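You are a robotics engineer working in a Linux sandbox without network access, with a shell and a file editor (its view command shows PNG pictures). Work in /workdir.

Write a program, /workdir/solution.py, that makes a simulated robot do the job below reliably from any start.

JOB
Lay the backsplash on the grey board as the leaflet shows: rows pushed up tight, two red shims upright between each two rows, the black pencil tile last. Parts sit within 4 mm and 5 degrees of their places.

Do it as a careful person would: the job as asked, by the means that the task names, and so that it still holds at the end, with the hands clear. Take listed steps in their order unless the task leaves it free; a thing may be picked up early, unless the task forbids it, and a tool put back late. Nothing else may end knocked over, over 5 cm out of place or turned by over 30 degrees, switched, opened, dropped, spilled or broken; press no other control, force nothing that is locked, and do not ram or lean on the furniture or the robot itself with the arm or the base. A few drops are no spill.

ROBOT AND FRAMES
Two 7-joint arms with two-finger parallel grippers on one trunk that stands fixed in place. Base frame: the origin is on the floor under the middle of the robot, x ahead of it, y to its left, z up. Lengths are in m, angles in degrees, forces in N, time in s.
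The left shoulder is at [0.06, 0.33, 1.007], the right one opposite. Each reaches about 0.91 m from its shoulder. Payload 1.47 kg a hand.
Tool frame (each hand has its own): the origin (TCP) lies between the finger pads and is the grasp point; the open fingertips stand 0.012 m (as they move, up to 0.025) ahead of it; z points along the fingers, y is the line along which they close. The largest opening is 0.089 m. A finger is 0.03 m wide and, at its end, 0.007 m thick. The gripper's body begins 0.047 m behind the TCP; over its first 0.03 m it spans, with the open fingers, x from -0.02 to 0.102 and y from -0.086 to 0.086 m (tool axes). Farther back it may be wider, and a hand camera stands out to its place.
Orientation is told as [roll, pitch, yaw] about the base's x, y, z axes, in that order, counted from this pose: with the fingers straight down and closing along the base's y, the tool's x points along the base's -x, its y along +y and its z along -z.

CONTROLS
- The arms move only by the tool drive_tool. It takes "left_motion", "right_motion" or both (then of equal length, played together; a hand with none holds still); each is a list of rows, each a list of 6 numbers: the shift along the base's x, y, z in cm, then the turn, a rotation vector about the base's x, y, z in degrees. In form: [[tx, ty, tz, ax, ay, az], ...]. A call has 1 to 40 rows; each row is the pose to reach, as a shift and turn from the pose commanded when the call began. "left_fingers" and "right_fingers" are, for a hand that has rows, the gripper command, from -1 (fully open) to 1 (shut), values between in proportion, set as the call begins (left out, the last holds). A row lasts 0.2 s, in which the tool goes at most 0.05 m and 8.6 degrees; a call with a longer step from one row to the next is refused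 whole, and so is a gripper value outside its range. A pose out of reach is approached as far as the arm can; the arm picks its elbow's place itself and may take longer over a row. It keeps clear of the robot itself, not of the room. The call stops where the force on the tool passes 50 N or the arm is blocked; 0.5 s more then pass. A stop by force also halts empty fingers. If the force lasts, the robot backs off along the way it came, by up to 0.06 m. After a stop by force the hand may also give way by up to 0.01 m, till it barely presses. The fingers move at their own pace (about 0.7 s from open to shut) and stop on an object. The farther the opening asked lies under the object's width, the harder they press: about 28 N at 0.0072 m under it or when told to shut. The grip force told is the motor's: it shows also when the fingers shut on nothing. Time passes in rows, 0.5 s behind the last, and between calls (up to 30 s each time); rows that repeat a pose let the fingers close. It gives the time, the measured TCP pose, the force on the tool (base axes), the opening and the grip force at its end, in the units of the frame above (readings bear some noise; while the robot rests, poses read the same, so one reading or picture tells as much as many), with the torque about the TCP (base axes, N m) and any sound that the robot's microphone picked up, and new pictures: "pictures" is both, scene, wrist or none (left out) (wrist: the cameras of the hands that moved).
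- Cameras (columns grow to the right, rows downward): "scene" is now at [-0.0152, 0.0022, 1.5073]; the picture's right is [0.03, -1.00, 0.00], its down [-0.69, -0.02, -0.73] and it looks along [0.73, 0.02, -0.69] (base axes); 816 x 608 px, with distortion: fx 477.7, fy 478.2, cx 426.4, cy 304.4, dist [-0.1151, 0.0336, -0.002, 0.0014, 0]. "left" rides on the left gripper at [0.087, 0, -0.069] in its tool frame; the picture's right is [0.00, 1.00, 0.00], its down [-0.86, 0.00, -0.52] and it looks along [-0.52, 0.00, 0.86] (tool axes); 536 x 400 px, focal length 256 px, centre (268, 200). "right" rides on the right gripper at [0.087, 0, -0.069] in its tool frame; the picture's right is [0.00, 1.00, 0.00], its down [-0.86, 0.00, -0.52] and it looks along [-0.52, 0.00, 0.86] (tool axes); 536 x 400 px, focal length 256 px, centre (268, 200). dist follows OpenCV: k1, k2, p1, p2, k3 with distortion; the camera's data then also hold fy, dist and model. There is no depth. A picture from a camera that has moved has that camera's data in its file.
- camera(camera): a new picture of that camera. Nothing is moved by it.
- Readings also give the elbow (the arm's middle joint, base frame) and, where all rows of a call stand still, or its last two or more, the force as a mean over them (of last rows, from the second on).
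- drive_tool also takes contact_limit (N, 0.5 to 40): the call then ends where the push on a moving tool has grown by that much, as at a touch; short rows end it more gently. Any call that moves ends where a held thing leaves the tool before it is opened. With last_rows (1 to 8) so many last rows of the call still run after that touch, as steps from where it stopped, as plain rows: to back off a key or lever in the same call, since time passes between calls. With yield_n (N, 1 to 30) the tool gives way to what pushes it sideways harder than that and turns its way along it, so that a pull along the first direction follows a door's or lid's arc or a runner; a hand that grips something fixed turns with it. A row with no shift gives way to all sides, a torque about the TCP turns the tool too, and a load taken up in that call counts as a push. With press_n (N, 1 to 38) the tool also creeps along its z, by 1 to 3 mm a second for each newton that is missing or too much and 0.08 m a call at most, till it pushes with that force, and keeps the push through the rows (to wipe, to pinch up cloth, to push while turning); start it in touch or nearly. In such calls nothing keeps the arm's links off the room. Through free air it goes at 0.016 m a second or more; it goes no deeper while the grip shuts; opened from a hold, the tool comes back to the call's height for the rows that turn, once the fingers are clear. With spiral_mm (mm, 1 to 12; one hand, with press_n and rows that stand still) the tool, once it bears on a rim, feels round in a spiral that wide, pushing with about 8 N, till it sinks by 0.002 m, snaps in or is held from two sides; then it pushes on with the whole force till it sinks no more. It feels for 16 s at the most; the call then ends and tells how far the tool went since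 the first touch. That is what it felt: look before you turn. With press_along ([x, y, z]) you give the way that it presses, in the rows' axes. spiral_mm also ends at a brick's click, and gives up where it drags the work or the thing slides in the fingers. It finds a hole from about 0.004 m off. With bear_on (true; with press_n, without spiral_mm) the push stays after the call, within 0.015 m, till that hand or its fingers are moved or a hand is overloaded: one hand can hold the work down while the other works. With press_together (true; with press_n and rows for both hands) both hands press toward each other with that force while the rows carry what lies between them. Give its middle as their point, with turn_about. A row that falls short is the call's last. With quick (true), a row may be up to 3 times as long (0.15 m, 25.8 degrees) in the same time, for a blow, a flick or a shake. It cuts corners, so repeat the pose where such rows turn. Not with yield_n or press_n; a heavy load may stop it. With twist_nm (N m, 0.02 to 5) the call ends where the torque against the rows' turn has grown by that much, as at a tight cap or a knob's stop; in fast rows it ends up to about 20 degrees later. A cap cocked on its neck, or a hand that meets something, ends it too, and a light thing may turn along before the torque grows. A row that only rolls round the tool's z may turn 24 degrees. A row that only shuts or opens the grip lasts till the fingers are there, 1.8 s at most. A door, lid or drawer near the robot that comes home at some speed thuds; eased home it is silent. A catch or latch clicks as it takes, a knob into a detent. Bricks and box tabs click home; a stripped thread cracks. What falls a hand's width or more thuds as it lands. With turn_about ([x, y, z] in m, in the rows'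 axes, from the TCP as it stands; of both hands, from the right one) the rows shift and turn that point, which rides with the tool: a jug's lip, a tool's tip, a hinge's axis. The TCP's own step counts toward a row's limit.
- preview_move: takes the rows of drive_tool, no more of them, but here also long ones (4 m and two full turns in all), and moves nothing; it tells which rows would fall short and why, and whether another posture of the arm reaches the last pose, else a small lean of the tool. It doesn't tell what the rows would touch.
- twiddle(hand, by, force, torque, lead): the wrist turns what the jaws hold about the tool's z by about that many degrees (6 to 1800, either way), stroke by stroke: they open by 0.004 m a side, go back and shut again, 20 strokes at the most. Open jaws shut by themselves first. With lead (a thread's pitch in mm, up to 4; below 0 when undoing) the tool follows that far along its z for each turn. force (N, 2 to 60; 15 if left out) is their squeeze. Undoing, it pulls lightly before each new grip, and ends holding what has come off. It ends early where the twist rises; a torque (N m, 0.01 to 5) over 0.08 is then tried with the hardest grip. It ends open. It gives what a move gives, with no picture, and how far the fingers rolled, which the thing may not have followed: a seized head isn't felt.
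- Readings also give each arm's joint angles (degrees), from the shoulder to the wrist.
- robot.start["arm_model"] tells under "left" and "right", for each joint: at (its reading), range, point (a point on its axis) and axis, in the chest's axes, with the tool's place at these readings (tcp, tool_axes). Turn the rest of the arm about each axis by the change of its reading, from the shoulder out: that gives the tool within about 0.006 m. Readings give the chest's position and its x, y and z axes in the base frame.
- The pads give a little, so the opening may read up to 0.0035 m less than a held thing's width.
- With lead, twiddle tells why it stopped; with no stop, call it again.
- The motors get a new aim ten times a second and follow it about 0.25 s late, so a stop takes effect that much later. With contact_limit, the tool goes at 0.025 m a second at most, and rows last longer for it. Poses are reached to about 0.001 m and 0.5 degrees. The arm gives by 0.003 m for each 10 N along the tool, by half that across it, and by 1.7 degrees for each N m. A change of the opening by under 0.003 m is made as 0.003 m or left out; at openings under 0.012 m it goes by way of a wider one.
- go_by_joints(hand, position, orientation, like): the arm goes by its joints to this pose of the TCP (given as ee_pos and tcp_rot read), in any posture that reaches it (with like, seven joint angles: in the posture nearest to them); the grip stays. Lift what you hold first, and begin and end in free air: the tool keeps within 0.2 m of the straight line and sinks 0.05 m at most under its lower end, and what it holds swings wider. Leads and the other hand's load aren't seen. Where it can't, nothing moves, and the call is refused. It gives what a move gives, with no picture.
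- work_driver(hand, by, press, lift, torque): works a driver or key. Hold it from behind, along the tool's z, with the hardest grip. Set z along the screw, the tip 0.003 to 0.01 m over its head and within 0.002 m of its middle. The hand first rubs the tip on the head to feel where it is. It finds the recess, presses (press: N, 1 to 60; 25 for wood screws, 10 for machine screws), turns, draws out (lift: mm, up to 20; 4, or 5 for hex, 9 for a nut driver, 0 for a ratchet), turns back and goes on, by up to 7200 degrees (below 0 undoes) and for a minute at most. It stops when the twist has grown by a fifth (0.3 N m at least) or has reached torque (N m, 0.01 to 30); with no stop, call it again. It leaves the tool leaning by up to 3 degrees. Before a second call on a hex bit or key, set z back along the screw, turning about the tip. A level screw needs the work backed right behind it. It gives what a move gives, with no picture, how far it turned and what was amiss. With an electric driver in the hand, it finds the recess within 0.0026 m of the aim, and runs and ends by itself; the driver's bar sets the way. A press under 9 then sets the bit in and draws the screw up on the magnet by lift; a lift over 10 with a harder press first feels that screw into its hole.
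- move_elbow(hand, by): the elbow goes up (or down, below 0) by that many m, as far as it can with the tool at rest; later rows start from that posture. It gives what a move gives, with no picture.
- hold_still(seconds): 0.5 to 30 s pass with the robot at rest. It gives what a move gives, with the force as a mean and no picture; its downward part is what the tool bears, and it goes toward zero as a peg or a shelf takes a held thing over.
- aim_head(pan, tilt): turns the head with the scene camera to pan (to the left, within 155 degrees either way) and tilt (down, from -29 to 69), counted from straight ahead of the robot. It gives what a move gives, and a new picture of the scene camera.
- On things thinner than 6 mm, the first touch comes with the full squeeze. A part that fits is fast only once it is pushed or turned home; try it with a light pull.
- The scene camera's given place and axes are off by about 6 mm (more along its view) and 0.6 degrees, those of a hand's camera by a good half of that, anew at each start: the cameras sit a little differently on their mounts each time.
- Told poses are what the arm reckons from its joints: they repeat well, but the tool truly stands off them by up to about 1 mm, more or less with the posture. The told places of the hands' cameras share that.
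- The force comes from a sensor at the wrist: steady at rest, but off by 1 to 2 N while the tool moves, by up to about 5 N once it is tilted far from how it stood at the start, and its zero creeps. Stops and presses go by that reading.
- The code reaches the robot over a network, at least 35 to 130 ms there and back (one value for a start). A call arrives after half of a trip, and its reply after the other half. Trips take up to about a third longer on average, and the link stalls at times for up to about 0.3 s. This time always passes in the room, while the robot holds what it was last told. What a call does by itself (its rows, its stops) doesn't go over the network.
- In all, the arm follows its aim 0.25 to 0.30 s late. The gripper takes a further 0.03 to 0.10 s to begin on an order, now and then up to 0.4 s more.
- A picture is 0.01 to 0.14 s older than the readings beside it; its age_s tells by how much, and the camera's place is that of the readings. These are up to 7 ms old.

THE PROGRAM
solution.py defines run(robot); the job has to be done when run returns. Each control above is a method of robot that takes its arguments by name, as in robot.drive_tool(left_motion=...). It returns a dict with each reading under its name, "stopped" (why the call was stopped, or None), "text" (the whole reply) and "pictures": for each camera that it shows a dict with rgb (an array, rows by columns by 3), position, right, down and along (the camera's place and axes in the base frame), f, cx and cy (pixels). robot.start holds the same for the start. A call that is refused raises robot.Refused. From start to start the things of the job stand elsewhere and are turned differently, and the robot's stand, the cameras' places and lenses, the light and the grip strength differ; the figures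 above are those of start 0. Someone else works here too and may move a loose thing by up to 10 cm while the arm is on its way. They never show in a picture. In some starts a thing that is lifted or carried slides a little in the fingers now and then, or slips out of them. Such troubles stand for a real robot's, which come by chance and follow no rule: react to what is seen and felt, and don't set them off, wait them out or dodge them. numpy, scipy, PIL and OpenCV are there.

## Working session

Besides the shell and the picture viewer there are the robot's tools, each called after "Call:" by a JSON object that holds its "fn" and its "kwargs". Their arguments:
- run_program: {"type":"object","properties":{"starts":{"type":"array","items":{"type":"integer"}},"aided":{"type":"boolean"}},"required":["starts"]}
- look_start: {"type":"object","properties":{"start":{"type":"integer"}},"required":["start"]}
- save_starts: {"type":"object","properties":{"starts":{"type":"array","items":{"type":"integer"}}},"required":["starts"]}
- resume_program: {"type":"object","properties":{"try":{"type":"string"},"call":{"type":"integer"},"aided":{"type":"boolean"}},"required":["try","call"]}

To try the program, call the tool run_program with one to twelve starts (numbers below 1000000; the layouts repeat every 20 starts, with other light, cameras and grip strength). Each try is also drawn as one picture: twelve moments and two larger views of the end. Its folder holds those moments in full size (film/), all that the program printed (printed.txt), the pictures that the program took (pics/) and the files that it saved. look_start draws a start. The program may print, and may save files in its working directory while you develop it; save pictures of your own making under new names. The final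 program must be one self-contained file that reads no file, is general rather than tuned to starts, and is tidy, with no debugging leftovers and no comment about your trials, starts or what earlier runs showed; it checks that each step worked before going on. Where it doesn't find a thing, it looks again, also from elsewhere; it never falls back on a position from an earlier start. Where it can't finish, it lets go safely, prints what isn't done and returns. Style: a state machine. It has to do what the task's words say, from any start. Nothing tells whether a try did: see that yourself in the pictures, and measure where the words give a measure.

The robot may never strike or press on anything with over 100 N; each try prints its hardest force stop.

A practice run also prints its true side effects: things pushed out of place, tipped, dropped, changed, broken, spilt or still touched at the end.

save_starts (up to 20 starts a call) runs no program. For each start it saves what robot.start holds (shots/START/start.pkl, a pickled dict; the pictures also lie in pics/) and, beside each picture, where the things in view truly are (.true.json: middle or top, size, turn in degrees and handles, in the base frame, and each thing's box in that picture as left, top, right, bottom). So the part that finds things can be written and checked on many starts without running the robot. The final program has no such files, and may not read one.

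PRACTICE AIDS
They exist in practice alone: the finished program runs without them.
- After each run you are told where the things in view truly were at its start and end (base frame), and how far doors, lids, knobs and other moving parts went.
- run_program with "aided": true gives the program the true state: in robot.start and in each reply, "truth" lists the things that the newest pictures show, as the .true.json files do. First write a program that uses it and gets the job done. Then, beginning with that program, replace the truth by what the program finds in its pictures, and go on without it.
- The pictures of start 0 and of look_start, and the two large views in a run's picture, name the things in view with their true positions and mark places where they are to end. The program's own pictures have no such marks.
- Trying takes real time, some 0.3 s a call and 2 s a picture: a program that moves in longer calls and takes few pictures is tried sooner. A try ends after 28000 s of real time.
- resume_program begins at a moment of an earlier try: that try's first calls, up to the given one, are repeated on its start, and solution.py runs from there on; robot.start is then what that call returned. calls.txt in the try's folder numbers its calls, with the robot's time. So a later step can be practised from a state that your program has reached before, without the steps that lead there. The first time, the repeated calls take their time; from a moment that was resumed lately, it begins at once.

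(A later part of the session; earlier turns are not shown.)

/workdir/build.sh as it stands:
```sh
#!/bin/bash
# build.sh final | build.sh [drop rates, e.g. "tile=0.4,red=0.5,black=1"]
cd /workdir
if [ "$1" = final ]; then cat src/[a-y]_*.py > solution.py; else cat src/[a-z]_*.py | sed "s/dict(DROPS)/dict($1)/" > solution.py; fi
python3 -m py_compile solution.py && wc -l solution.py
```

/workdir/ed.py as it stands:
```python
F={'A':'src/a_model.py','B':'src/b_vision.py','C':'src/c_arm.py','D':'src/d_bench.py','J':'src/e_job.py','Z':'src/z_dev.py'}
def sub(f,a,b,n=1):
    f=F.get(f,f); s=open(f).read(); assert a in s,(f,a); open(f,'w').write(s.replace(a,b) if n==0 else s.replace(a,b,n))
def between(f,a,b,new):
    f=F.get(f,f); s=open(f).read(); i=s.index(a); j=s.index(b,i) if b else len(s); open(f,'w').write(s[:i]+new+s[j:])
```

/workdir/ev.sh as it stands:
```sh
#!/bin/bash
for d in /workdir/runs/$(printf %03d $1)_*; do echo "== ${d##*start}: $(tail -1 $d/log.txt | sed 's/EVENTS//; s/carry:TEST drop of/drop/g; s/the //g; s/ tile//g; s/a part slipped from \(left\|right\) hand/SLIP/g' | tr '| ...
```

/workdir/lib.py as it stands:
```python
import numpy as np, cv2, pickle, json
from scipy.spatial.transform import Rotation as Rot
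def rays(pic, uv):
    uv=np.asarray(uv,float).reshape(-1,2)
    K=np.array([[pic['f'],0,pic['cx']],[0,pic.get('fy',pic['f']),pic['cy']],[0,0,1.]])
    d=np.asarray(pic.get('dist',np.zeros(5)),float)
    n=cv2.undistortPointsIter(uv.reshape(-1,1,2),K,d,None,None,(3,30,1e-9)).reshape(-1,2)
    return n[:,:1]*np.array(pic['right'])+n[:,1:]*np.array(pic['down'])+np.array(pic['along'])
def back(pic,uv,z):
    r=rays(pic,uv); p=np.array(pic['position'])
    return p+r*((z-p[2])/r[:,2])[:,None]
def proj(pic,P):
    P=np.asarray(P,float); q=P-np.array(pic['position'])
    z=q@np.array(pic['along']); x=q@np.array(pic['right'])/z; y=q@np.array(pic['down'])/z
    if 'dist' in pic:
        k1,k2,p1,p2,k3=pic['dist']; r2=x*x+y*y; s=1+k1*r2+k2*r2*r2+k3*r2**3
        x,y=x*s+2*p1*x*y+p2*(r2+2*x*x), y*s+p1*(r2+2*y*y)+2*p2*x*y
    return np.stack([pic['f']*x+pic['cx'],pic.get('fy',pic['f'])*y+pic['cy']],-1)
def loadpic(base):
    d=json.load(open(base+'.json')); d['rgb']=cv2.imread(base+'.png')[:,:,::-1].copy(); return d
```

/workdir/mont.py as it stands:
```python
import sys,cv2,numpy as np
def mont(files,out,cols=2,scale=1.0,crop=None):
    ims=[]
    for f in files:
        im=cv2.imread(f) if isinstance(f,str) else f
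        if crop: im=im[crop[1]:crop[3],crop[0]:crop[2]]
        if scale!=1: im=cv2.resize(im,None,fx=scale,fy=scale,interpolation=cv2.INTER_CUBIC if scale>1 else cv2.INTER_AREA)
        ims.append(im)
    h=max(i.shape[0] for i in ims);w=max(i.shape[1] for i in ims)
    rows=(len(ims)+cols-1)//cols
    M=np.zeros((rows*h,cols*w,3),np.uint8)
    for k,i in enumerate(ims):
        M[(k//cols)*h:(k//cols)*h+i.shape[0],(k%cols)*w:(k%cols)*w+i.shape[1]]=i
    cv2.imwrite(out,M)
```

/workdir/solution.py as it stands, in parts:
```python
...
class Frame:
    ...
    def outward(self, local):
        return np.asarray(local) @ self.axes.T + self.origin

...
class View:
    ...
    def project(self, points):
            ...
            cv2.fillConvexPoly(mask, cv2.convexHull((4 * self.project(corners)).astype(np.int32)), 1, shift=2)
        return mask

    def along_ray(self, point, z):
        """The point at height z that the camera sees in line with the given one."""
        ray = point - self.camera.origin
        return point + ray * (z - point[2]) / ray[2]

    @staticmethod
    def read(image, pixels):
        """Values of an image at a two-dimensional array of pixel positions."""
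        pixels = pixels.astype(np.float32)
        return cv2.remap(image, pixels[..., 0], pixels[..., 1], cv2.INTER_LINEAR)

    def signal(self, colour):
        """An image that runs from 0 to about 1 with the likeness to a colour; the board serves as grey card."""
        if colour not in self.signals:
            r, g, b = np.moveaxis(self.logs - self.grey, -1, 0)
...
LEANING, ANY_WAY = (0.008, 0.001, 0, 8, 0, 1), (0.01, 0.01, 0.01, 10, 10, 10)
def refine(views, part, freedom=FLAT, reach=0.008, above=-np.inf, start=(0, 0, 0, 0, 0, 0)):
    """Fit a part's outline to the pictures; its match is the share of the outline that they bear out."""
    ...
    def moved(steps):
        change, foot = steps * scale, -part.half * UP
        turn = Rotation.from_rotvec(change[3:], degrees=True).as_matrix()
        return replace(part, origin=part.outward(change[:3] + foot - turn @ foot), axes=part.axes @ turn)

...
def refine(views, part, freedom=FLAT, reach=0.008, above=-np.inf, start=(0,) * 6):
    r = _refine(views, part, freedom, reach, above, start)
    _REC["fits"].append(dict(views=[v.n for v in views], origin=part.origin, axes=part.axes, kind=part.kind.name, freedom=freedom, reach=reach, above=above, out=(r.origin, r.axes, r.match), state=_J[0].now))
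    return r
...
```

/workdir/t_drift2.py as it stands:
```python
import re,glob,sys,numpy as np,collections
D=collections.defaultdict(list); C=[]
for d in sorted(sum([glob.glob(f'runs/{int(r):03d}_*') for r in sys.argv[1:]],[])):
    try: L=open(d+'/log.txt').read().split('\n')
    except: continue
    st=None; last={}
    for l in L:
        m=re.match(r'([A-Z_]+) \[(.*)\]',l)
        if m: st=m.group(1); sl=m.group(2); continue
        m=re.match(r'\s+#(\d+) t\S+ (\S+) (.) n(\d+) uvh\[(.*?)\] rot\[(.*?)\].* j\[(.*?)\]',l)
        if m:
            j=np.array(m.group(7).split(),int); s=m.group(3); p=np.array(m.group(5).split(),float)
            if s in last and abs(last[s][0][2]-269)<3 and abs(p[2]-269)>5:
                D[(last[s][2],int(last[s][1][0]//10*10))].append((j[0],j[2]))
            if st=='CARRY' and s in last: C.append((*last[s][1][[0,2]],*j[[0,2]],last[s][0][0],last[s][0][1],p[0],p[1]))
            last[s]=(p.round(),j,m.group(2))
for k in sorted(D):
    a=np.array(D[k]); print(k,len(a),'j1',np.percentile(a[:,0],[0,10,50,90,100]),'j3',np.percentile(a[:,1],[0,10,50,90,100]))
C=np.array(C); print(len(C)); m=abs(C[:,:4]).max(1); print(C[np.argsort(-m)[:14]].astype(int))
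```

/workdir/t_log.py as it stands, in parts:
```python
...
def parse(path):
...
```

Call:
{"fn": "run_program", "kwargs": {"starts": [54,55,56,57,58,59], "aided": true}}

```text
start 54: the program ran to its end; ended at 1435 s after 587 calls; force stops 0; side effects: none; picture: runs/034_start54/film.png
truly, at the start (base frame, m): white tile middle [0.41, 0.115, 0.745], turned 4.0 degrees; green tile middle [0.38, -0.355, 0.745], turned 36.0 degrees; blue half tile middle [0.494, -0.41, 0.745], turned -6.0 degrees; green half tile middle [0.51, 0.29, 0.745], turned -2.0 degrees; white tile middle [0.533, 0.221, 0.745], turned -2.0 degrees; white tile middle [0.389, 0.311, 0.745], turned 0.0 degrees; tile shim middle [0.665, 0.262, 0.764], turned -90.0 degrees; tile shim middle [0.665, -0.318, 0.764], turned -90.0 degrees; blue tile middle [0.544, -0.497, 0.745], turned 23.0 degrees; white tile middle [0.387, 0.19, 0.745], turned -4.0 degrees; green half tile middle [0.588, -0.349, 0.745], turned 4.0 degrees; tile shim middle [0.665, 0.2, 0.764], turned -90.0 degrees; tile shim middle [0.665, -0.38, 0.764], turned -90.0 degrees; white half tile middle [0.584, 0.338, 0.745], turned -12.0 degrees; blue tile middle [0.393, -0.475, 0.745], turned -25.0 degrees; white tile middle [0.544, 0.112, 0.745], turned -8.0 degrees
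truly, at the end (base frame, m): white tile middle [0.395, -0.008, 0.756], turned -90.0 degrees; green tile middle [0.395, -0.116, 0.756], turned 90.0 degrees; blue half tile middle [0.395, -0.2, 0.756], turned 90.0 degrees; green half tile middle [0.449, 0.02, 0.756], turned -90.0 degrees; white tile middle [0.449, -0.063, 0.756], turned -90.0 degrees; white tile middle [0.558, -0.173, 0.756], turned -90.0 degrees; tile shim middle [0.531, 0.02, 0.771], turned -90.0 degrees; tile shim middle [0.422, -0.199, 0.771], turned -90.0 degrees; blue tile middle [0.557, -0.062, 0.756], turned 90.0 degrees; white tile middle [0.449, -0.173, 0.756], turned -90.0 degrees; green half tile middle [0.503, -0.2, 0.756], turned 180.0 degrees; tile shim middle [0.476, 0.02, 0.771], turned -90.0 degrees; tile shim middle [0.476, -0.199, 0.771], turned -90.0 degrees; white half tile middle [0.558, 0.02, 0.756], turned -90.0 degrees; blue tile middle [0.503, -0.008, 0.756], turned 89.0 degrees; white tile middle [0.504, -0.118, 0.756], turned -91.0 degrees
The backsplash is laid.
calls 587 t 1434.7 setbacks 6

start 55: the program ran to its end; ended at 1633 s after 661 calls; force stops 0; side effects: none; picture: runs/034_start55/film.png
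truly, at the start (base frame, m): white tile middle [0.404, 0.22, 0.745], turned -4.0 degrees; green tile middle [0.372, -0.261, 0.745], turned 4.0 degrees; blue half tile middle [0.511, -0.284, 0.745], turned -9.0 degrees; green half tile middle [0.512, 0.433, 0.745], turned -1.0 degrees; white tile middle [0.563, 0.308, 0.745], turned 4.0 degrees; white tile middle [0.396, 0.404, 0.745], turned -7.0 degrees; tile shim middle [0.665, 0.362, 0.764], turned -90.0 degrees; tile shim middle [0.665, -0.218, 0.764], turned -90.0 degrees; blue tile middle [0.535, -0.395, 0.745], turned 22.0 degrees; white tile middle [0.381, 0.318, 0.745], turned -5.0 degrees; green half tile middle [0.597, -0.26, 0.745], turned 6.0 degrees; tile shim middle [0.665, 0.3, 0.764], turned -90.0 degrees; tile shim middle [0.665, -0.28, 0.764], turned -90.0 degrees; white half tile middle [0.583, 0.387, 0.745], turned 2.0 degrees; blue tile middle [0.402, -0.404, 0.745], turned 6.0 degrees; white tile middle [0.551, 0.198, 0.745], turned -1.0 degrees
truly, at the end (base frame, m): white tile middle [0.395, 0.093, 0.756], turned -90.0 degrees; green tile middle [0.395, -0.017, 0.756], turned 90.0 degrees; blue half tile middle [0.395, -0.1, 0.756], turned 90.0 degrees; green half tile middle [0.449, 0.12, 0.756], turned -90.0 degrees; white tile middle [0.449, -0.073, 0.756], turned -90.0 degrees; white tile middle [0.505, -0.018, 0.756], turned -90.0 degrees; tile shim middle [0.531, 0.12, 0.771], turned 90.0 degrees; tile shim middle [0.422, -0.1, 0.771], turned -90.0 degrees; blue tile middle [0.557, 0.039, 0.756], turned 90.0 degrees; white tile middle [0.449, 0.037, 0.756], turned -91.0 degrees; green half tile middle [0.503, -0.1, 0.756], turned 90.0 degrees; tile shim middle [0.476, 0.12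, 0.771], turned -90.0 degrees; tile shim middle [0.476, -0.1, 0.771], turned -90.0 degrees; white half tile middle [0.558, 0.12, 0.756], turned -90.0 degrees; blue tile middle [0.503, 0.093, 0.756], turned 90.0 degrees; white tile middle [0.558, -0.073, 0.756], turned -90.0 degrees
The backsplash is laid.
calls 661 t 1632.8 setbacks 8

start 56: the program ran to its end; ended at 1539 s after 630 calls; force stops 0; side effects: none; picture: runs/034_start56/film.png
truly, at the start (base frame, m): white tile middle [0.36, 0.321, 0.745], turned 2.0 degrees; green tile middle [0.354, -0.177, 0.745], turned 14.0 degrees; blue half tile middle [0.457, -0.206, 0.745], turned 6.0 degrees; green half tile middle [0.462, 0.529, 0.745], turned -13.0 degrees; white tile middle [0.496, 0.414, 0.745], turned -2.0 degrees; white tile middle [0.349, 0.482, 0.745], turned -2.0 degrees; tile shim middle [0.615, 0.462, 0.764], turned -90.0 degrees; tile shim middle [0.615, -0.118, 0.764], turned -90.0 degrees; blue tile middle [0.499, -0.291, 0.745], turned -19.0 degrees; white tile middle [0.345, 0.397, 0.745], turned 8.0 degrees; green half tile middle [0.526, -0.163, 0.745], turned 0.0 degrees; tile shim middle [0.615, 0.4, 0.764], turned -90.0 degrees; tile shim middle [0.615, -0.18, 0.764], turned -90.0 degrees; white half tile middle [0.556, 0.51, 0.745], turned -2.0 degrees; blue tile middle [0.353, -0.286, 0.745], turned -32.0 degrees; white tile middle [0.493, 0.315, 0.745], turned 10.0 degrees
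truly, at the end (base frame, m): white tile middle [0.345, 0.191, 0.756], turned -90.0 degrees; green tile middle [0.345, 0.083, 0.756], turned 90.0 degrees; blue half tile middle [0.345, 0.0, 0.756], turned 90.0 degrees; green half tile middle [0.399, 0.22, 0.756], turned -90.0 degrees; white tile middle [0.454, 0.081, 0.756], turned -89.0 degrees; white tile middle [0.508, 0.027, 0.756], turned -90.0 degrees; tile shim middle [0.481, 0.22, 0.771], turned -90.0 degrees; tile shim middle [0.372, 0.001, 0.771], turned 90.0 degrees; blue tile middle [0.507, 0.138, 0.756], turned 90.0 degrees; white tile middle [0.4, 0.136, 0.756], turned -90.0 degrees; green half tile middle [0.453, 0.0, 0.756], turned 90.0 degrees; tile shim middle [0.426, 0.22, 0.771], turned -90.0 degrees; tile shim middle [0.426, 0.0, 0.771], turned 90.0 degrees; white half tile middle [0.508, 0.219, 0.756], turned -90.0 degrees; blue tile middle [0.453, 0.193, 0.756], turned 90.0 degrees; white tile middle [0.399, 0.027, 0.756], turned -90.0 degrees
The backsplash is laid.
calls 630 t 1539.3 setbacks 8

start 57: the program ran to its end; ended at 1340 s after 559 calls; force stops 0; side effects: none; picture: runs/034_start57/film.png
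truly, at the start (base frame, m): white tile middle [0.349, 0.111, 0.745], turned 2.0 degrees; green tile middle [0.353, -0.365, 0.745], turned -14.0 degrees; blue half tile middle [0.466, -0.399, 0.745], turned 8.0 degrees; green half tile middle [0.461, 0.336, 0.745], turned 5.0 degrees; white tile middle [0.523, 0.216, 0.745], turned 7.0 degrees; white tile middle [0.364, 0.323, 0.745], turned 4.0 degrees; tile shim middle [0.615, 0.262, 0.764], turned -90.0 degrees; tile shim middle [0.615, -0.318, 0.764], turned -90.0 degrees; blue tile middle [0.515, -0.484, 0.745], turned 19.0 degrees; white tile middle [0.336, 0.204, 0.745], turned 10.0 degrees; green half tile middle [0.461, -0.321, 0.745], turned -3.0 degrees; tile shim middle [0.615, 0.2, 0.764], turned -90.0 degrees; tile shim middle [0.615, -0.38, 0.764], turned -90.0 degrees; white half tile middle [0.539, 0.336, 0.745], turned -33.0 degrees; blue tile middle [0.344, -0.47, 0.745], turned 35.0 degrees; white tile middle [0.494, 0.145, 0.745], turned 0.0 degrees
truly, at the end (base frame, m): white tile middle [0.345, -0.007, 0.756], turned -90.0 degrees; green tile middle [0.345, -0.117, 0.756], turned 90.0 degrees; blue half tile middle [0.345, -0.2, 0.756], turned 90.0 degrees; green half tile middle [0.399, 0.02, 0.756], turned -90.0 degrees; white tile middle [0.453, -0.117, 0.756], turned -90.0 degrees; white tile middle [0.508, -0.173, 0.756], turned -90.0 degrees; tile shim middle [0.481, 0.02, 0.771], turned -90.0 degrees; tile shim middle [0.372, -0.2, 0.771], turned -90.0 degrees; blue tile middle [0.453, -0.008, 0.756], turned 90.0 degrees; white tile middle [0.399, -0.173, 0.756], turned -90.0 degrees; green half tile middle [0.453, -0.201, 0.756], turned 180.0 degrees; tile shim middle [0.426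, 0.02, 0.771], turned -90.0 degrees; tile shim middle [0.426, -0.2, 0.771], turned -90.0 degrees; white half tile middle [0.508, 0.02, 0.756], turned -90.0 degrees; blue tile middle [0.507, -0.062, 0.756], turned 90.0 degrees; white tile middle [0.401, -0.062, 0.756], turned -90.0 degrees
The backsplash is laid.
calls 559 t 1339.5 setbacks 6

start 58: the program ran to its end; ended at 1532 s after 647 calls; force stops 0; side effects: none; picture: runs/034_start58/film.png
truly, at the start (base frame, m): white tile middle [0.328, 0.273, 0.745], turned -12.0 degrees; green tile middle [0.356, -0.233, 0.745], turned -20.0 degrees; blue half tile middle [0.461, -0.22, 0.745], turned 2.0 degrees; green half tile middle [0.462, 0.438, 0.745], turned -5.0 degrees; white tile middle [0.499, 0.358, 0.745], turned 15.0 degrees; white tile middle [0.36, 0.457, 0.745], turned 4.0 degrees; tile shim middle [0.615, 0.412, 0.764], turned -90.0 degrees; tile shim middle [0.615, -0.168, 0.764], turned -90.0 degrees; blue tile middle [0.478, -0.355, 0.745], turned 13.0 degrees; white tile middle [0.328, 0.355, 0.745], turned 4.0 degrees; green half tile middle [0.549, -0.221, 0.745], turned 3.0 degrees; tile shim middle [0.615, 0.35, 0.764], turned -90.0 degrees; tile shim middle [0.615, -0.23, 0.764], turned -90.0 degrees; white half tile middle [0.555, 0.48, 0.745], turned 21.0 degrees; blue tile middle [0.342, -0.357, 0.745], turned 19.0 degrees; white tile middle [0.497, 0.246, 0.745], turned 8.0 degrees
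truly, at the end (base frame, m): white tile middle [0.345, 0.141, 0.756], turned -90.0 degrees; green tile middle [0.345, 0.034, 0.756], turned 90.0 degrees; blue half tile middle [0.345, -0.05, 0.756], turned 90.0 degrees; green half tile middle [0.399, 0.17, 0.756], turned -90.0 degrees; white tile middle [0.399, 0.086, 0.756], turned -90.0 degrees; white tile middle [0.453, 0.033, 0.756], turned -90.0 degrees; tile shim middle [0.481, 0.169, 0.771], turned -90.0 degrees; tile shim middle [0.372, -0.051, 0.771], turned -90.0 degrees; blue tile middle [0.453, 0.142, 0.756], turned 90.0 degrees; white tile middle [0.399, -0.023, 0.756], turned -90.0 degrees; green half tile middle [0.453, -0.05, 0.756], turned -180.0 degrees; tile shim middle [0.426, 0.169, 0.771], turned -90.0 degrees; tile shim middle [0.426, -0.05, 0.771], turned -90.0 degrees; white half tile middle [0.508, 0.17, 0.756], turned -90.0 degrees; blue tile middle [0.507, 0.088, 0.756], turned 90.0 degrees; white tile middle [0.508, -0.023, 0.756], turned -90.0 degrees
The backsplash is laid.
calls 647 t 1531.6 setbacks 4

start 59: the program ran to its end; ended at 1427 s after 583 calls; force stops 0; side effects: none; picture: runs/034_start59/film.png
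truly, at the start (base frame, m): white tile middle [0.471, 0.163, 0.745], turned 1.0 degrees; green tile middle [0.507, -0.302, 0.745], turned -10.0 degrees; blue half tile middle [0.616, -0.311, 0.745], turned 6.0 degrees; green half tile middle [0.619, 0.369, 0.745], turned 2.0 degrees; white tile middle [0.625, 0.252, 0.745], turned -4.0 degrees; white tile middle [0.5, 0.375, 0.745], turned 16.0 degrees; tile shim middle [0.765, 0.312, 0.764], turned -90.0 degrees; tile shim middle [0.765, -0.268, 0.764], turned -90.0 degrees; blue tile middle [0.661, -0.423, 0.745], turned 12.0 degrees; white tile middle [0.482, 0.273, 0.745], turned 13.0 degrees; green half tile middle [0.696, -0.324, 0.745], turned 21.0 degrees; tile shim middle [0.765, 0.25, 0.764], turned -90.0 degrees; tile shim middle [0.765, -0.33, 0.764], turned -90.0 degrees; white half tile middle [0.685, 0.381, 0.745], turned 0.0 degrees; blue tile middle [0.513, -0.455, 0.745], turned 11.0 degrees; white tile middle [0.613, 0.143, 0.745], turned -4.0 degrees
truly, at the end (base frame, m): white tile middle [0.495, 0.041, 0.756], turned -90.0 degrees; green tile middle [0.495, -0.066, 0.756], turned 90.0 degrees; blue half tile middle [0.495, -0.151, 0.756], turned 90.0 degrees; green half tile middle [0.549, 0.07, 0.756], turned -90.0 degrees; white tile middle [0.549, -0.123, 0.756], turned -90.0 degrees; white tile middle [0.603, -0.069, 0.756], turned -89.0 degrees; tile shim middle [0.576, 0.07, 0.771], turned -90.0 degrees; tile shim middle [0.522, -0.15, 0.771], turned -90.0 degrees; blue tile middle [0.603, 0.042, 0.756], turned 90.0 degrees; white tile middle [0.548, -0.013, 0.756], turned -90.0 degrees; green half tile middle [0.603, -0.151, 0.756], turned 90.0 degrees; tile shim middle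 [0.522, 0.07, 0.771], turned -90.0 degrees; tile shim middle [0.576, -0.151, 0.771], turned -90.0 degrees; white half tile middle [0.658, 0.07, 0.756], turned -90.0 degrees; blue tile middle [0.657, -0.013, 0.756], turned 90.0 degrees; white tile middle [0.658, -0.123, 0.756], turned -90.0 degrees
The backsplash is laid.
calls 583 t 1426.6 setbacks 6
```

```bash
cd /workdir && python3 t_fin2.py 34; ./ev.sh 34; python3 t_drift2.py 34 | head -16; grep -n "drift > " src/*.py; tail -5 solution.py
```

```text
034_start54 n 16 u -3.0 0.0 v -0.5 1.5 dist 3.0 yaw 1.0 tilt 0.0
034_start55 n 16 u -3.0 0.0 v -0.5 1.5 dist 3.4 yaw 1.0 tilt 0.0
034_start56 n 16 u -3.0 0.0 v -1.5 1.0 dist 3.0 yaw 1.0 tilt 0.0
034_start57 n 16 u -3.0 1.0 v -1.0 0.5 dist 3.0 yaw 0.0 tilt 0.0
034_start58 n 16 u -3.0 -0.0 v -1.5 1.5 dist 3.0 yaw 0.0 tilt 0.0
034_start59 n 16 u -3.0 0.0 v -1.5 1.5 dist 3.0 yaw 1.0 tilt 0.0
0 end 12 u mean -0.00 sd 0.00 min -0.0 max 0.0 v rms 0.84 max 1.5 dist max 1.5
0 mid 6 u mean -0.00 sd 0.00 min -0.0 max 0.0 v rms 1.12 max 1.5 dist max 1.5
1 end 12 u mean -1.00 sd 0.00 min -1.0 max -1.0 v rms 0.35 max 0.5 dist max 1.1
1 mid 6 u mean -0.67 sd 0.94 min -2.0 max 1.0 v rms 0.96 max 1.5 dist max 2.1
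1 shim 7 u mean -0.50 sd 0.00 min -0.5 max -0.5 v rms 0.65 max 1.0 dist max 1.1
2 end 12 u mean -2.00 sd 0.00 min -2.0 max -2.0 v rms 0.54 max 1.0 dist max 2.2
2 mid 6 u mean -1.33 sd 0.75 min -2.0 max 0.0 v rms 0.96 max 1.5 dist max 2.5
2 shim 12 u mean -1.50 sd 0.00 min -1.5 max -1.5 v rms 0.50 max 1.0 dist max 1.8
3 end 12 u mean -2.00 sd 0.00 min -2.0 max -2.0 v rms 0.46 max 1.0 dist max 2.2
3 mid 6 u mean -3.00 sd 0.00 min -3.0 max -3.0 v rms 0.76 max 1.5 dist max 3.4
3 shim 5 u mean -1.50 sd 0.00 min -1.5 max -1.5 v rms 0.45 max 1.0 dist max 1.8
[2.1 2.1 2.2 2.2 2.2 2.5 3.  3.  3.  3.  3.  3.4]
== 54:  80:SHIFT|119:SHIFT|167:drop shim|183:PARK|201:STAND_UP|251:drop green half|266:PARK|355:drop white half|383:drop white|399:PARK|419:SHIFT|466:drop shim|482:PARK|501:STAND_UP|536:SHIFT|550:FREE|557:drop pencil|
== 55:  85:drop green half|117:inspect:white of row 2 at -82 mm is not where it was put|133:PARK|141:drop white|156:PARK|187:SHIFT|223:drop shim|238:PARK|257:STAND_UP|399:FREE|406:drop white|421:PARK|442:SHIFT|471:drop shim|(morePARK )| 522:STAND_UP|552:drop shim|581:STAND_UP|619:drop pencil|635:PARK|
== 56:  129:drop shim|163:drop shim|180:PARK|194:STAND_UP|230:grip:fingers missed blue|270:SHIFT|277:drop white|293:PARK|300:SHIFT|317:SHIFT|335:drop shim|351:PARK|366:PARK|382:STAND_UP|436:drop white half|462:drop white|(morePARK )| 540:drop shim|573:STAND_UP|
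== 57:  54:drop green|67:SHIFT|127:drop white|140:SHIFT|213:drop blue|228:PARK|235:SHIFT|256:drop green half|271:PARK|290:SHIFT|(moreSHIFT )| 384:grip:fingers missed white half|512:FREE|519:drop pencil|534:PARK|
== 58:  51:SHIFT|87:SHIFT|101:SHIFT|127:SHIFT|(moreSHIFT )| 175:drop shim|190:PARK|214:STAND_UP|282:drop green half|297:PARK|346:drop shim|363:PARK|384:STAND_UP|473:FREE|516:drop shim|532:PARK|559:STAND_UP|638:SHIFT|
== 59:  38:SHIFT|57:SHIFT|63:SHIFT|82:SHIFT|(moreSHIFT )| 143:drop white|158:PARK|213:carry:SLIP|229:drop shim|244:CENTRE|307:carry:SLIP|414:FREE|434:drop blue|449:PARK|521:drop pencil|536:PARK|551:CENTRE|
('drive', -30) 7 j1 [-82.  -82.  -19.    1.8   9. ] j3 [  2.    9.2  22.  115.8 123. ]
('drive', -20) 39 j1 [-76.  -17.2  -2.   13.   21. ] j3 [-16.   -2.4  17.   37.8 114. ]
('drive', -10) 33 j1 [-37.   -3.8   6.   17.   29. ] j3 [-18.   -7.    8.   37.6  68. ]
('drive', 0) 18 j1 [ 7.  12.1 17.  28.  30. ] j3 [-34.  -16.6  -1.5   9.3  16. ]
('drive', 10) 13 j1 [12.  14.  27.  33.8 34. ] j3 [-37.  -28.  -13.   -2.6   2. ]
('go_by', -20) 63 j1 [-80.  -26.4  -7.    2.8  16. ] j3 [  3.    6.   22.   39.8 116. ]
187
[[ -25   49  -10   67  173  231   86   27]
 [  18  -28   66  -21    7  295   85  -82]
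 [ -13   42  -16   64  296 -228   53 -109]
 [ -12   37  -13   59  295  229   53  109]
 [ -23   56  -20   58  141 -142  107 -110]
 [ -15   37  -16   58  294 -226   51 -110]
 [  38  -40   58  -23  178  297   85   28]
 [ -27   41   -8   58  134  279   85   26]
 [ -57   30  -35   40   29  372  195  184]
src/c_arm.py:144:            if self.bent_back or self.drift > 25:
src/e_job.py:380:            if other is not arm or other.drift > 100:
        _p(_tb.format_exc()); print(_tb.format_exc())
    if j.bench: _REC["board"] = (j.bench.board.origin, j.bench.board.axes)
    _pk.dump(_REC, open("rec.pkl", "wb"))
    _p("EVENTS", " | ".join(_EV))
    print("calls", r.n, "t", r.t, "setbacks", j.setbacks)
```

```bash
cd /workdir && for d in runs/032_* runs/034_*; do echo "${d##*start}: $(grep -A8 '^PUSH \[pencil' $d/log.txt | grep -E 'TOUCH|laid' | sed 's/ j\[.*\] contact/ contact/; s/rot\[[^]]*\]//' | tr -s ' ' | cut -c1-120 | tr '\n' '|')"; done; echo; for d in runs/032_*; do grep -A9 '^PUSH \[white half tile of row 4' $d/log.txt | grep -E 'TOUCH' | sed 's/ j\[.*\] contact/ contact/; s/rot\[[^]]*\]//' | tr -s ' ' | cut -c1-120; done
```

```text
46:  #393 t990.8 drive r n36 uvh[241.5 -0.1 26.4] F[ 2.2 -0.2 1.1] w0.0703 contact_limit=5.0 stopped in row 33 (right hand):| laid pencil tile uvh [220.6 -1.8 8. ] rpy [ 0. 0. 90.] m0.90 err [-0. -1.8 0. ]|
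47:  #444 t1103.5 drive l n35 uvh[241.5 0.1 24.7] F[ 2.9 -0.7 0.7] w0.0700 contact_limit=5.0 stopped in row 32 (left hand): | laid pencil tile uvh [220.6 0.1 8. ] rpy [ 0. 0. 90.] m0.90 err [0. 0.1 0. ]|
48:  #401 t996.9 drive l n35 uvh[244.3 0.4 22.4] F[ 1.3 -0.1 -0.1] w0.0700 contact_limit=5.0 stopped in row 30 (left hand): | laid pencil tile uvh [220.8 -0.4 8. ] rpy [ 0. 0. 90.] m0.90 err [ 0.2 -0.4 0. ]|
49:  #429 t1097.0 drive l n36 uvh[243.8 0.2 22.6] F[ 0.9 0.9 -0.3] w0.0698 contact_limit=5.0 stopped in row 34 (left hand): | laid pencil tile uvh [220.6 -1.6 8. ] rpy [ 0. 0. 90.] m0.90 err [-0. -1.6 0. ]|
50:  #376 t953.6 drive l n35 uvh[243.8 0.2 22.2] F[1.6 0. 0. ] w0.0700 contact_limit=5.0 stopped in row 33 (left hand): TOUC| laid pencil tile uvh [220.6 -1.2 8. ] rpy [ 0. 0. 90.] m0.90 err [ 0. -1.2 0. ]|
51:  #518 t1330.7 drive l n36 uvh[244.1 0.7 22.9] F[0.6 0.2 0.3] w0.0700 contact_limit=5.0 stopped in row 34 (left hand): TO| laid pencil tile uvh [220.6 0.8 8. ] rpy [ 0. 0. 90.] m0.90 err [0. 0.8 0. ]|
52:  #439 t1053.6 drive l n35 uvh[244.7 0.4 22.1] F[ 1.9 -0.6 -1.7] w0.0701 contact_limit=5.0 stopped in row 32 (left hand):| laid pencil tile uvh [221.2 -0.7 8. ] rpy [ 0. 0. 90.] m0.90 err [ 0.6 -0.7 0. ]|
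53:  #436 t1078.1 drive l n35 uvh[241.6 -0.3 26.3] F[2.5 0.4 0.7] w0.0700 contact_limit=5.0 stopped in row 33 (left hand): T| laid pencil tile uvh [220.7 -2. 8. ] rpy [ 0. 0. 90.] m0.90 err [ 0.1 -2. 0. ]|
54:  #583 t1425.2 drive r n34 uvh[243.3 -0.2 22. ] F[ 1.8 -1. -0.9] w0.0698 contact_limit=5.0 stopped in row 31 (right hand)| laid pencil tile uvh [220.6 0.5 8. ] rpy [ 0. 0. 90.] m0.90 err [0. 0.5 0. ]|
55:  #656 t1621.2 drive l n34 uvh[243.1 0. 22.7] F[ 1.3 -0.1 -0.5] w0.0698 contact_limit=5.0 stopped in row 33 (left hand): | laid pencil tile uvh [220.6 0.1 8. ] rpy [ 0. 0. 90.] m0.90 err [0. 0.1 0. ]|
56:  #625 t1528.4 drive l n35 uvh[243.3 -0.2 22.5] F[ 1.7 -0.7 -0.5] w0.0700 contact_limit=5.0 stopped in row 34 (left hand)| laid pencil tile uvh [220.6 0.2 8. ] rpy [ 0. 0. 90.] m0.90 err [-0. 0.2 0. ]|
57:  #554 t1328.0 drive r n34 uvh[243.9 -0.5 22.3] F[ 2.7 0.5 -0.6] w0.0703 contact_limit=5.0 stopped in row 32 (right hand)| laid pencil tile uvh [220.6 0.8 8. ] rpy [ 0. 0. 90.] m0.90 err [-0. 0.8 0. ]|
58:  #643 t1522.0 drive l n40 uvh[244.6 0.2 22.6] F[1.9 0.1 0. ] w0.0699 contact_limit=7.0 stopped in row 40 (left hand): TO| laid pencil tile uvh [221.1 1.7 8. ] rpy [ 0. 0. 90.] m0.90 err [0.5 1.7 0. ]|
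59:  #579 t1416.3 drive r n33 uvh[242.7 -0.4 26.6] F[2.2 0.1 0.6] w0.0699 contact_limit=5.0 stopped in row 29 (right hand): | laid pencil tile uvh [221.7 0.3 8. ] rpy [ 0. 0. 90.] m0.90 err [1.1 0.3 0. ]|

 #323 t814.0 drive l n20 uvh[223.9 110.1 31.5] F[ 2.5 0.3 -0.2] w0.0260 contact_limit=5.0 stopped in row 18 (left hand):
 #400 t991.2 drive l n19 uvh[227.3 109.7 29.3] F[ 2.9 -0.8 -0.9] w0.0258 contact_limit=5.0 stopped in row 17 (left hand)
 #341 t834.9 drive l n20 uvh[227.8 110.3 29.2] F[2.2 0.6 0.3] w0.0258 contact_limit=5.0 stopped in row 18 (left hand): T
 #378 t930.1 drive l n20 uvh[227.6 110.5 29.5] F[2.6 0.2 0.7] w0.0258 contact_limit=7.0 stopped in row 19 (left hand): T
 #359 t913.2 drive l n21 uvh[228.2 110.4 29.2] F[2.2 0. 0.1] w0.0261 contact_limit=5.0 stopped in row 18 (left hand): TO
 #329 t818.9 drive l n20 uvh[227.7 110.2 29.3] F[ 1.8 -0.5 0.2] w0.0260 contact_limit=5.0 stopped in row 18 (left hand):
 #464 t1177.9 drive l n20 uvh[227.9 110.1 28.7] F[ 1.8 -0.2 0.6] w0.0260 contact_limit=5.0 stopped in row 18 (left hand)
 #411 t977.2 drive l n23 uvh[228.3 110.3 29.1] F[ 3.2 -0.6 -1.3] w0.0259 contact_limit=7.0 stopped in row 19 (left hand)
 #389 t945.3 drive l n23 uvh[228. 110.6 30. ] F[ 3.2 -0.2 -0.7] w0.0260 contact_limit=7.0 stopped in row 22 (left hand):
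```

```bash
cd /workdir && python3 - <<'EOF'
from rp import *
# row-4 middle tile, true u before and after the pencil is pushed
for d in sorted(glob.glob('runs/032_*')+glob.glob('runs/034_*')):
    rec=pickle.load(open(d+'/rec.pkl','rb')); true=rec['board'][0][:2].round(2); seq=[]
    for n in sorted(rec['views']):
        for t in rec['views'][n]['truth']:
            c=(np.array(t['centre'][:2])-true)*1000
            if t['name']=='blue tile' and abs(c[0]-189)<12 and abs(c[1]-27)<10 and (not seq or seq[-1]!=round(c[0])): seq.append(round(c[0]))
    print(d[5:],seq)
EOF
```

```text
032_start46 [196, 189, 187]
032_start47 [196, 197, 190, 187]
032_start48 [195, 190, 189, 188]
032_start49 [196, 189, 187]
032_start50 [195, 190, 189, 187]
032_start51 [196, 189, 187]
032_start52 [195, 196, 189, 188, 187]
032_start53 [195, 189, 187]
034_start54 [196, 190, 191, 190, 189, 187]
034_start55 [195, 190, 189, 187]
034_start56 [195, 190, 187]
034_start57 [195, 190, 189, 187]
034_start58 [194, 195, 189, 187]
034_start59 [194, 187, 191, 188, 187]
```

```bash
cd /workdir && ./build.sh final && awk 'length>120{print FILENAME": "FNR": "length}' solution.py; (python3 -m pyflakes solution.py 2>&1 || true) | head; grep -n -i -E "trial|start [0-9]|debug|truth|open\(|pickle|run [0-9]" solution.py; python3 - <<'EOF'
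import ast,re,collections
s=open('/workdir/solution.py').read(); t=ast.parse(s)
names=[n.name for n in ast.walk(t) if isinstance(n,(ast.FunctionDef,ast.ClassDef))]+[x.id for n in t.body if isinstance(n,ast.Assign) for tg in n.targets for x in ast.walk(tg) if isinstance(x,ast.Name)]
print('used once:',[n for n in names if len(re.findall(r'\b'+n+r'\b',s))<2 and n.upper() not in s])
EOF
sed -n 52,70p solution.py; grep -n -A18 '^def pattern' solution.py; grep -n -B1 -A3 '^CORRECT_FROM' solution.py
```

```text
1731 solution.py
python3.13: No module named pyflakes
361:        trial = moved(steps)
362:        return np.concatenate([((view.project(trial.outward(edge.points)) - edge.pixels) * edge.normals).sum(1)
408:    trials = sorted((Part(middle - 0.002 * axes[:, 2], axes, SHIM) for axes in attitudes), key=agreement)
409:    return max((refine(views, trial, ANY_WAY, 0.005) for trial in trials[-12:]), key=agreement)
used once: ['along_ray', '__str__']
SHIM_BLOCKS = np.array([CORNERS * (0.004, 0.0021, 0.020) + (-0.009, 0, 0),
                        CORNERS * (0.004, 0.0021, 0.020) + (0.009, 0, 0),
                        CORNERS * (0.013, 0.0021, 0.007) + (0, 0, 0.013)])

# The leaflet's rows, from the near batten on: each tile with the v of its middle.
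ROWS = (((WHITE, 0.0825), (GREEN, -0.0275), (BLUE_HALF, -0.110)),
        ((GREEN_HALF, 0.110), (WHITE, 0.0275), (WHITE, -0.0825)),
        ((BLUE, 0.0825), (WHITE, -0.0275), (GREEN_HALF, -0.110)),
        ((WHITE_HALF, 0.110), (BLUE, 0.0275), (WHITE, -0.0825)))
SHIM_V = 0.110
JOINT = SHIM.size[1]
PITCH = FULL[1] + JOINT
SPARE = 0.0006                # the leaflet's joints are wider than a shim; a tile that no shim backs keeps this of each
TOLERANCE = (0.004, 0.004, 5.0)          # along u, along v and in yaw

BOARD_HEIGHT = 0.751          # nominal; each hand feels for the true height
BATTEN_WIDTH, BATTEN_HEIGHT = 0.018, 0.008
SCREWS = np.array([(u, v, 0.0085) for u in (-0.009, 0.130, 0.2605) for v in (-0.1445, 0.1445)])
RACK, RACK_FLOOR, GROOVE = (0.030, 0.164, 0.014), 0.004, 0.005
707:def pattern():
708-    """The slots row by row, in the order of the work; the pencil tile makes a row of its own."""
709-    rows, edge = [], 0.0
710-    for row, tiles in enumerate((*ROWS, ((PENCIL, 0.0),))):
711-        slots = []
712-        for kind, v in tiles:
713-            slot = Slot(kind, row, row * PITCH - JOINT * (kind is PENCIL) + kind.size[1] / 2, v)
714-            slot.u += 0.0 if slot.backed else row * SPARE
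715-            slot.slack = edge + FINGER_GAP + kind.size[1] / 2 - slot.u
716-            slots.append(slot)
717-        edge = max(slot.u + slot.kind.size[1] / 2 for slot in slots)
718-        if 0 < row < len(ROWS):
719-            slots += [Slot(SHIM, row, row * PITCH - JOINT / 2, v, SHIM_PLAY / 2) for v in (SHIM_V, -SHIM_V)]
720-        rows.append(slots)
721-    return rows
722-
723-
724-class Bench:
725-    """What is known of the bench: the board, the racks, the loose parts, the filled slots and the failed grips."""
921-TILE_NUDGES = ((0, 0), (0.003, 0), (0, 0.003), (0, -0.003), (0.003, 0.005), (0.003, -0.005))
922:CORRECT_FROM = np.array([0.0028, 0.0021, 3.0])          # errors along u, along v and in yaw
923-STRICTER_BY_ROW = np.array([0.0, 0.0002, 0.0])          # later rows, pushed up tight, use up more of the tolerance
924-CORRECTIONS_ALLOWED, SEARCHES_ALLOWED, SETBACKS_ALLOWED, STEPS_ALLOWED = 3, 3, 30, 900
925-
```

```bash
cd /workdir && cat > /tmp/e3.py <<'EOF'
from ed import *
between('B','    def along_ray(','    @staticmethod\n    def read','')
sub('B','        trial = moved(steps)\n','        guess = moved(steps)\n')
sub('B','view.project(trial.outward(edge.points))','view.project(guess.outward(edge.points))')
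sub('B','    trials = sorted(','    guesses = sorted(')
sub('B','refine(views, trial, ANY_WAY, 0.005) for trial in trials[-12:]','refine(views, guess, ANY_WAY, 0.005) for guess in guesses[-12:]')
EOF
PYTHONPATH=. python3 /tmp/e3.py && ./build.sh final && awk 'length>120{print FNR": "length}' solution.py; grep -c -i trial solution.py; cp solution.py final_035.py; cat t_leaf.py | head -30; ls shots | tr '\n' ' '; cat lastpic.py t_end2.py
```

```text
1726 solution.py
0
from rp import *
from lib import loadpic
R=Run('9')
a,b=np.meshgrid(np.arange(-85,-200,-0.12)*1e-3,np.arange(130,-10,-0.12)*1e-3)
P=R.board.outward(np.stack([0.35+b*0.5,a,-0.011+b*0.866],-1))
best=[]
for f in glob.glob('runs/00[3-9]*/pics/*.json'):
    if 'true' in f: continue
    j=json.load(open(f)); 
    j['rgb']=np.zeros((8,8,3),np.uint8)
    v=View(j); uv=v.project(P[::40,::40]); w,h=(816,608) if 'scene' in f else (536,400)
    ok=(uv[...,0]>0)&(uv[...,0]<w)&(uv[...,1]>0)&(uv[...,1]<h)&(v.camera.inward(P[::40,::40])[...,2]>0.03)
    area=cv2.contourArea(np.array([uv[0,0],uv[0,-1],uv[-1,-1],uv[-1,0]],np.float32))
    if ok.mean()>0.9: best.append((area,f))
best.sort(reverse=True); print(best[:6])
ims=[]
for _,f in best[:2]:
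    v=View(loadpic(f[:-5])); uv=v.project(P).astype(np.float32)
    ims.append(cv2.remap(v.picture['rgb'],uv[...,0],uv[...,1],cv2.INTER_CUBIC)[:,:,::-1])
cv2.imwrite('v/a.png',cv2.resize(np.hstack(ims),None,fx=0.7,fy=0.7))
0 1 10 11 12 13 14 15 16 17 18 19 2 3 4 5 6 7 8 9 """the far part of the last look from above of each try of a run"""
import cv2,glob,numpy as np,sys
ims=[]
for d in sorted(glob.glob(f'runs/{int(sys.argv[1]):03d}_*')):
    fs=sorted(glob.glob(d+'/pics/*_right.png')+glob.glob(d+'/pics/*_left.png'),key=lambda f:int(f.split('/')[-1].split('_')[0]))
    im=cv2.imread(fs[-2])[:int(sys.argv[2])]; cv2.putText(im,d[9:],(200,16),0,0.6,(0,255,255),2); ims.append(im)
n=int(sys.argv[3]); ims+=[0*ims[0]]*(-len(ims)%n)
cv2.imwrite('v_pen.png',np.vstack([np.hstack(ims[i:i+n]) for i in range(0,len(ims),n)]))
"""measure all 19 parts of un-aided tries from their last two pictures"""
from t_cal import *
for d in sorted(glob.glob(f'runs/{int(sys.argv[1]):03d}_*')):
    fs=files(d); k=max(i for i in range(30) if 'scene' in fs[i] and all('left' in f for f in fs[i+1:i+6]) and all('right' in f for f in fs[i+6:i+10]))
    board,mounts,greys,m,guess=calib(fs[k:k+10],False); b=Bench(board)
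    vs=[View(loadpic(f),mounts[int('right' in f.split('/')[-1])],greys[int('right' in f.split('/')[-1])]) for f in fs[-2:]]
    T,S=[],[]
    for s in b.slots:
        p=fit_standing(vs[:1],b.target(s),board.origin[2]+0.013) if s.kind is SHIM else refine(vs,b.target(s),reach=0.006)
        e=b.error(s,p); row=(np.hypot(*e[:2])*1000,np.degrees(np.arccos(min(p.axes[2,2],1))) if s.kind is SHIM else abs(e[2]),p.match)
        (S if s.kind is SHIM else T).append(row)
    T,S=np.array(T),np.array(S)
    print(d[9:],'head off',((guess.origin-board.origin)[:2]*1000).round(),'screws',len(m),'| tiles %.1f mm %.1f deg m%.2f | shims %.1f mm lean %.1f m%.2f | pencil %.1f mm %.1f deg m%.2f'%(*T[:-1,:2].max(0),T[:-1,2].min(),*S[:,:2].max(0),S[:,2].min(),*T[-1]))
```

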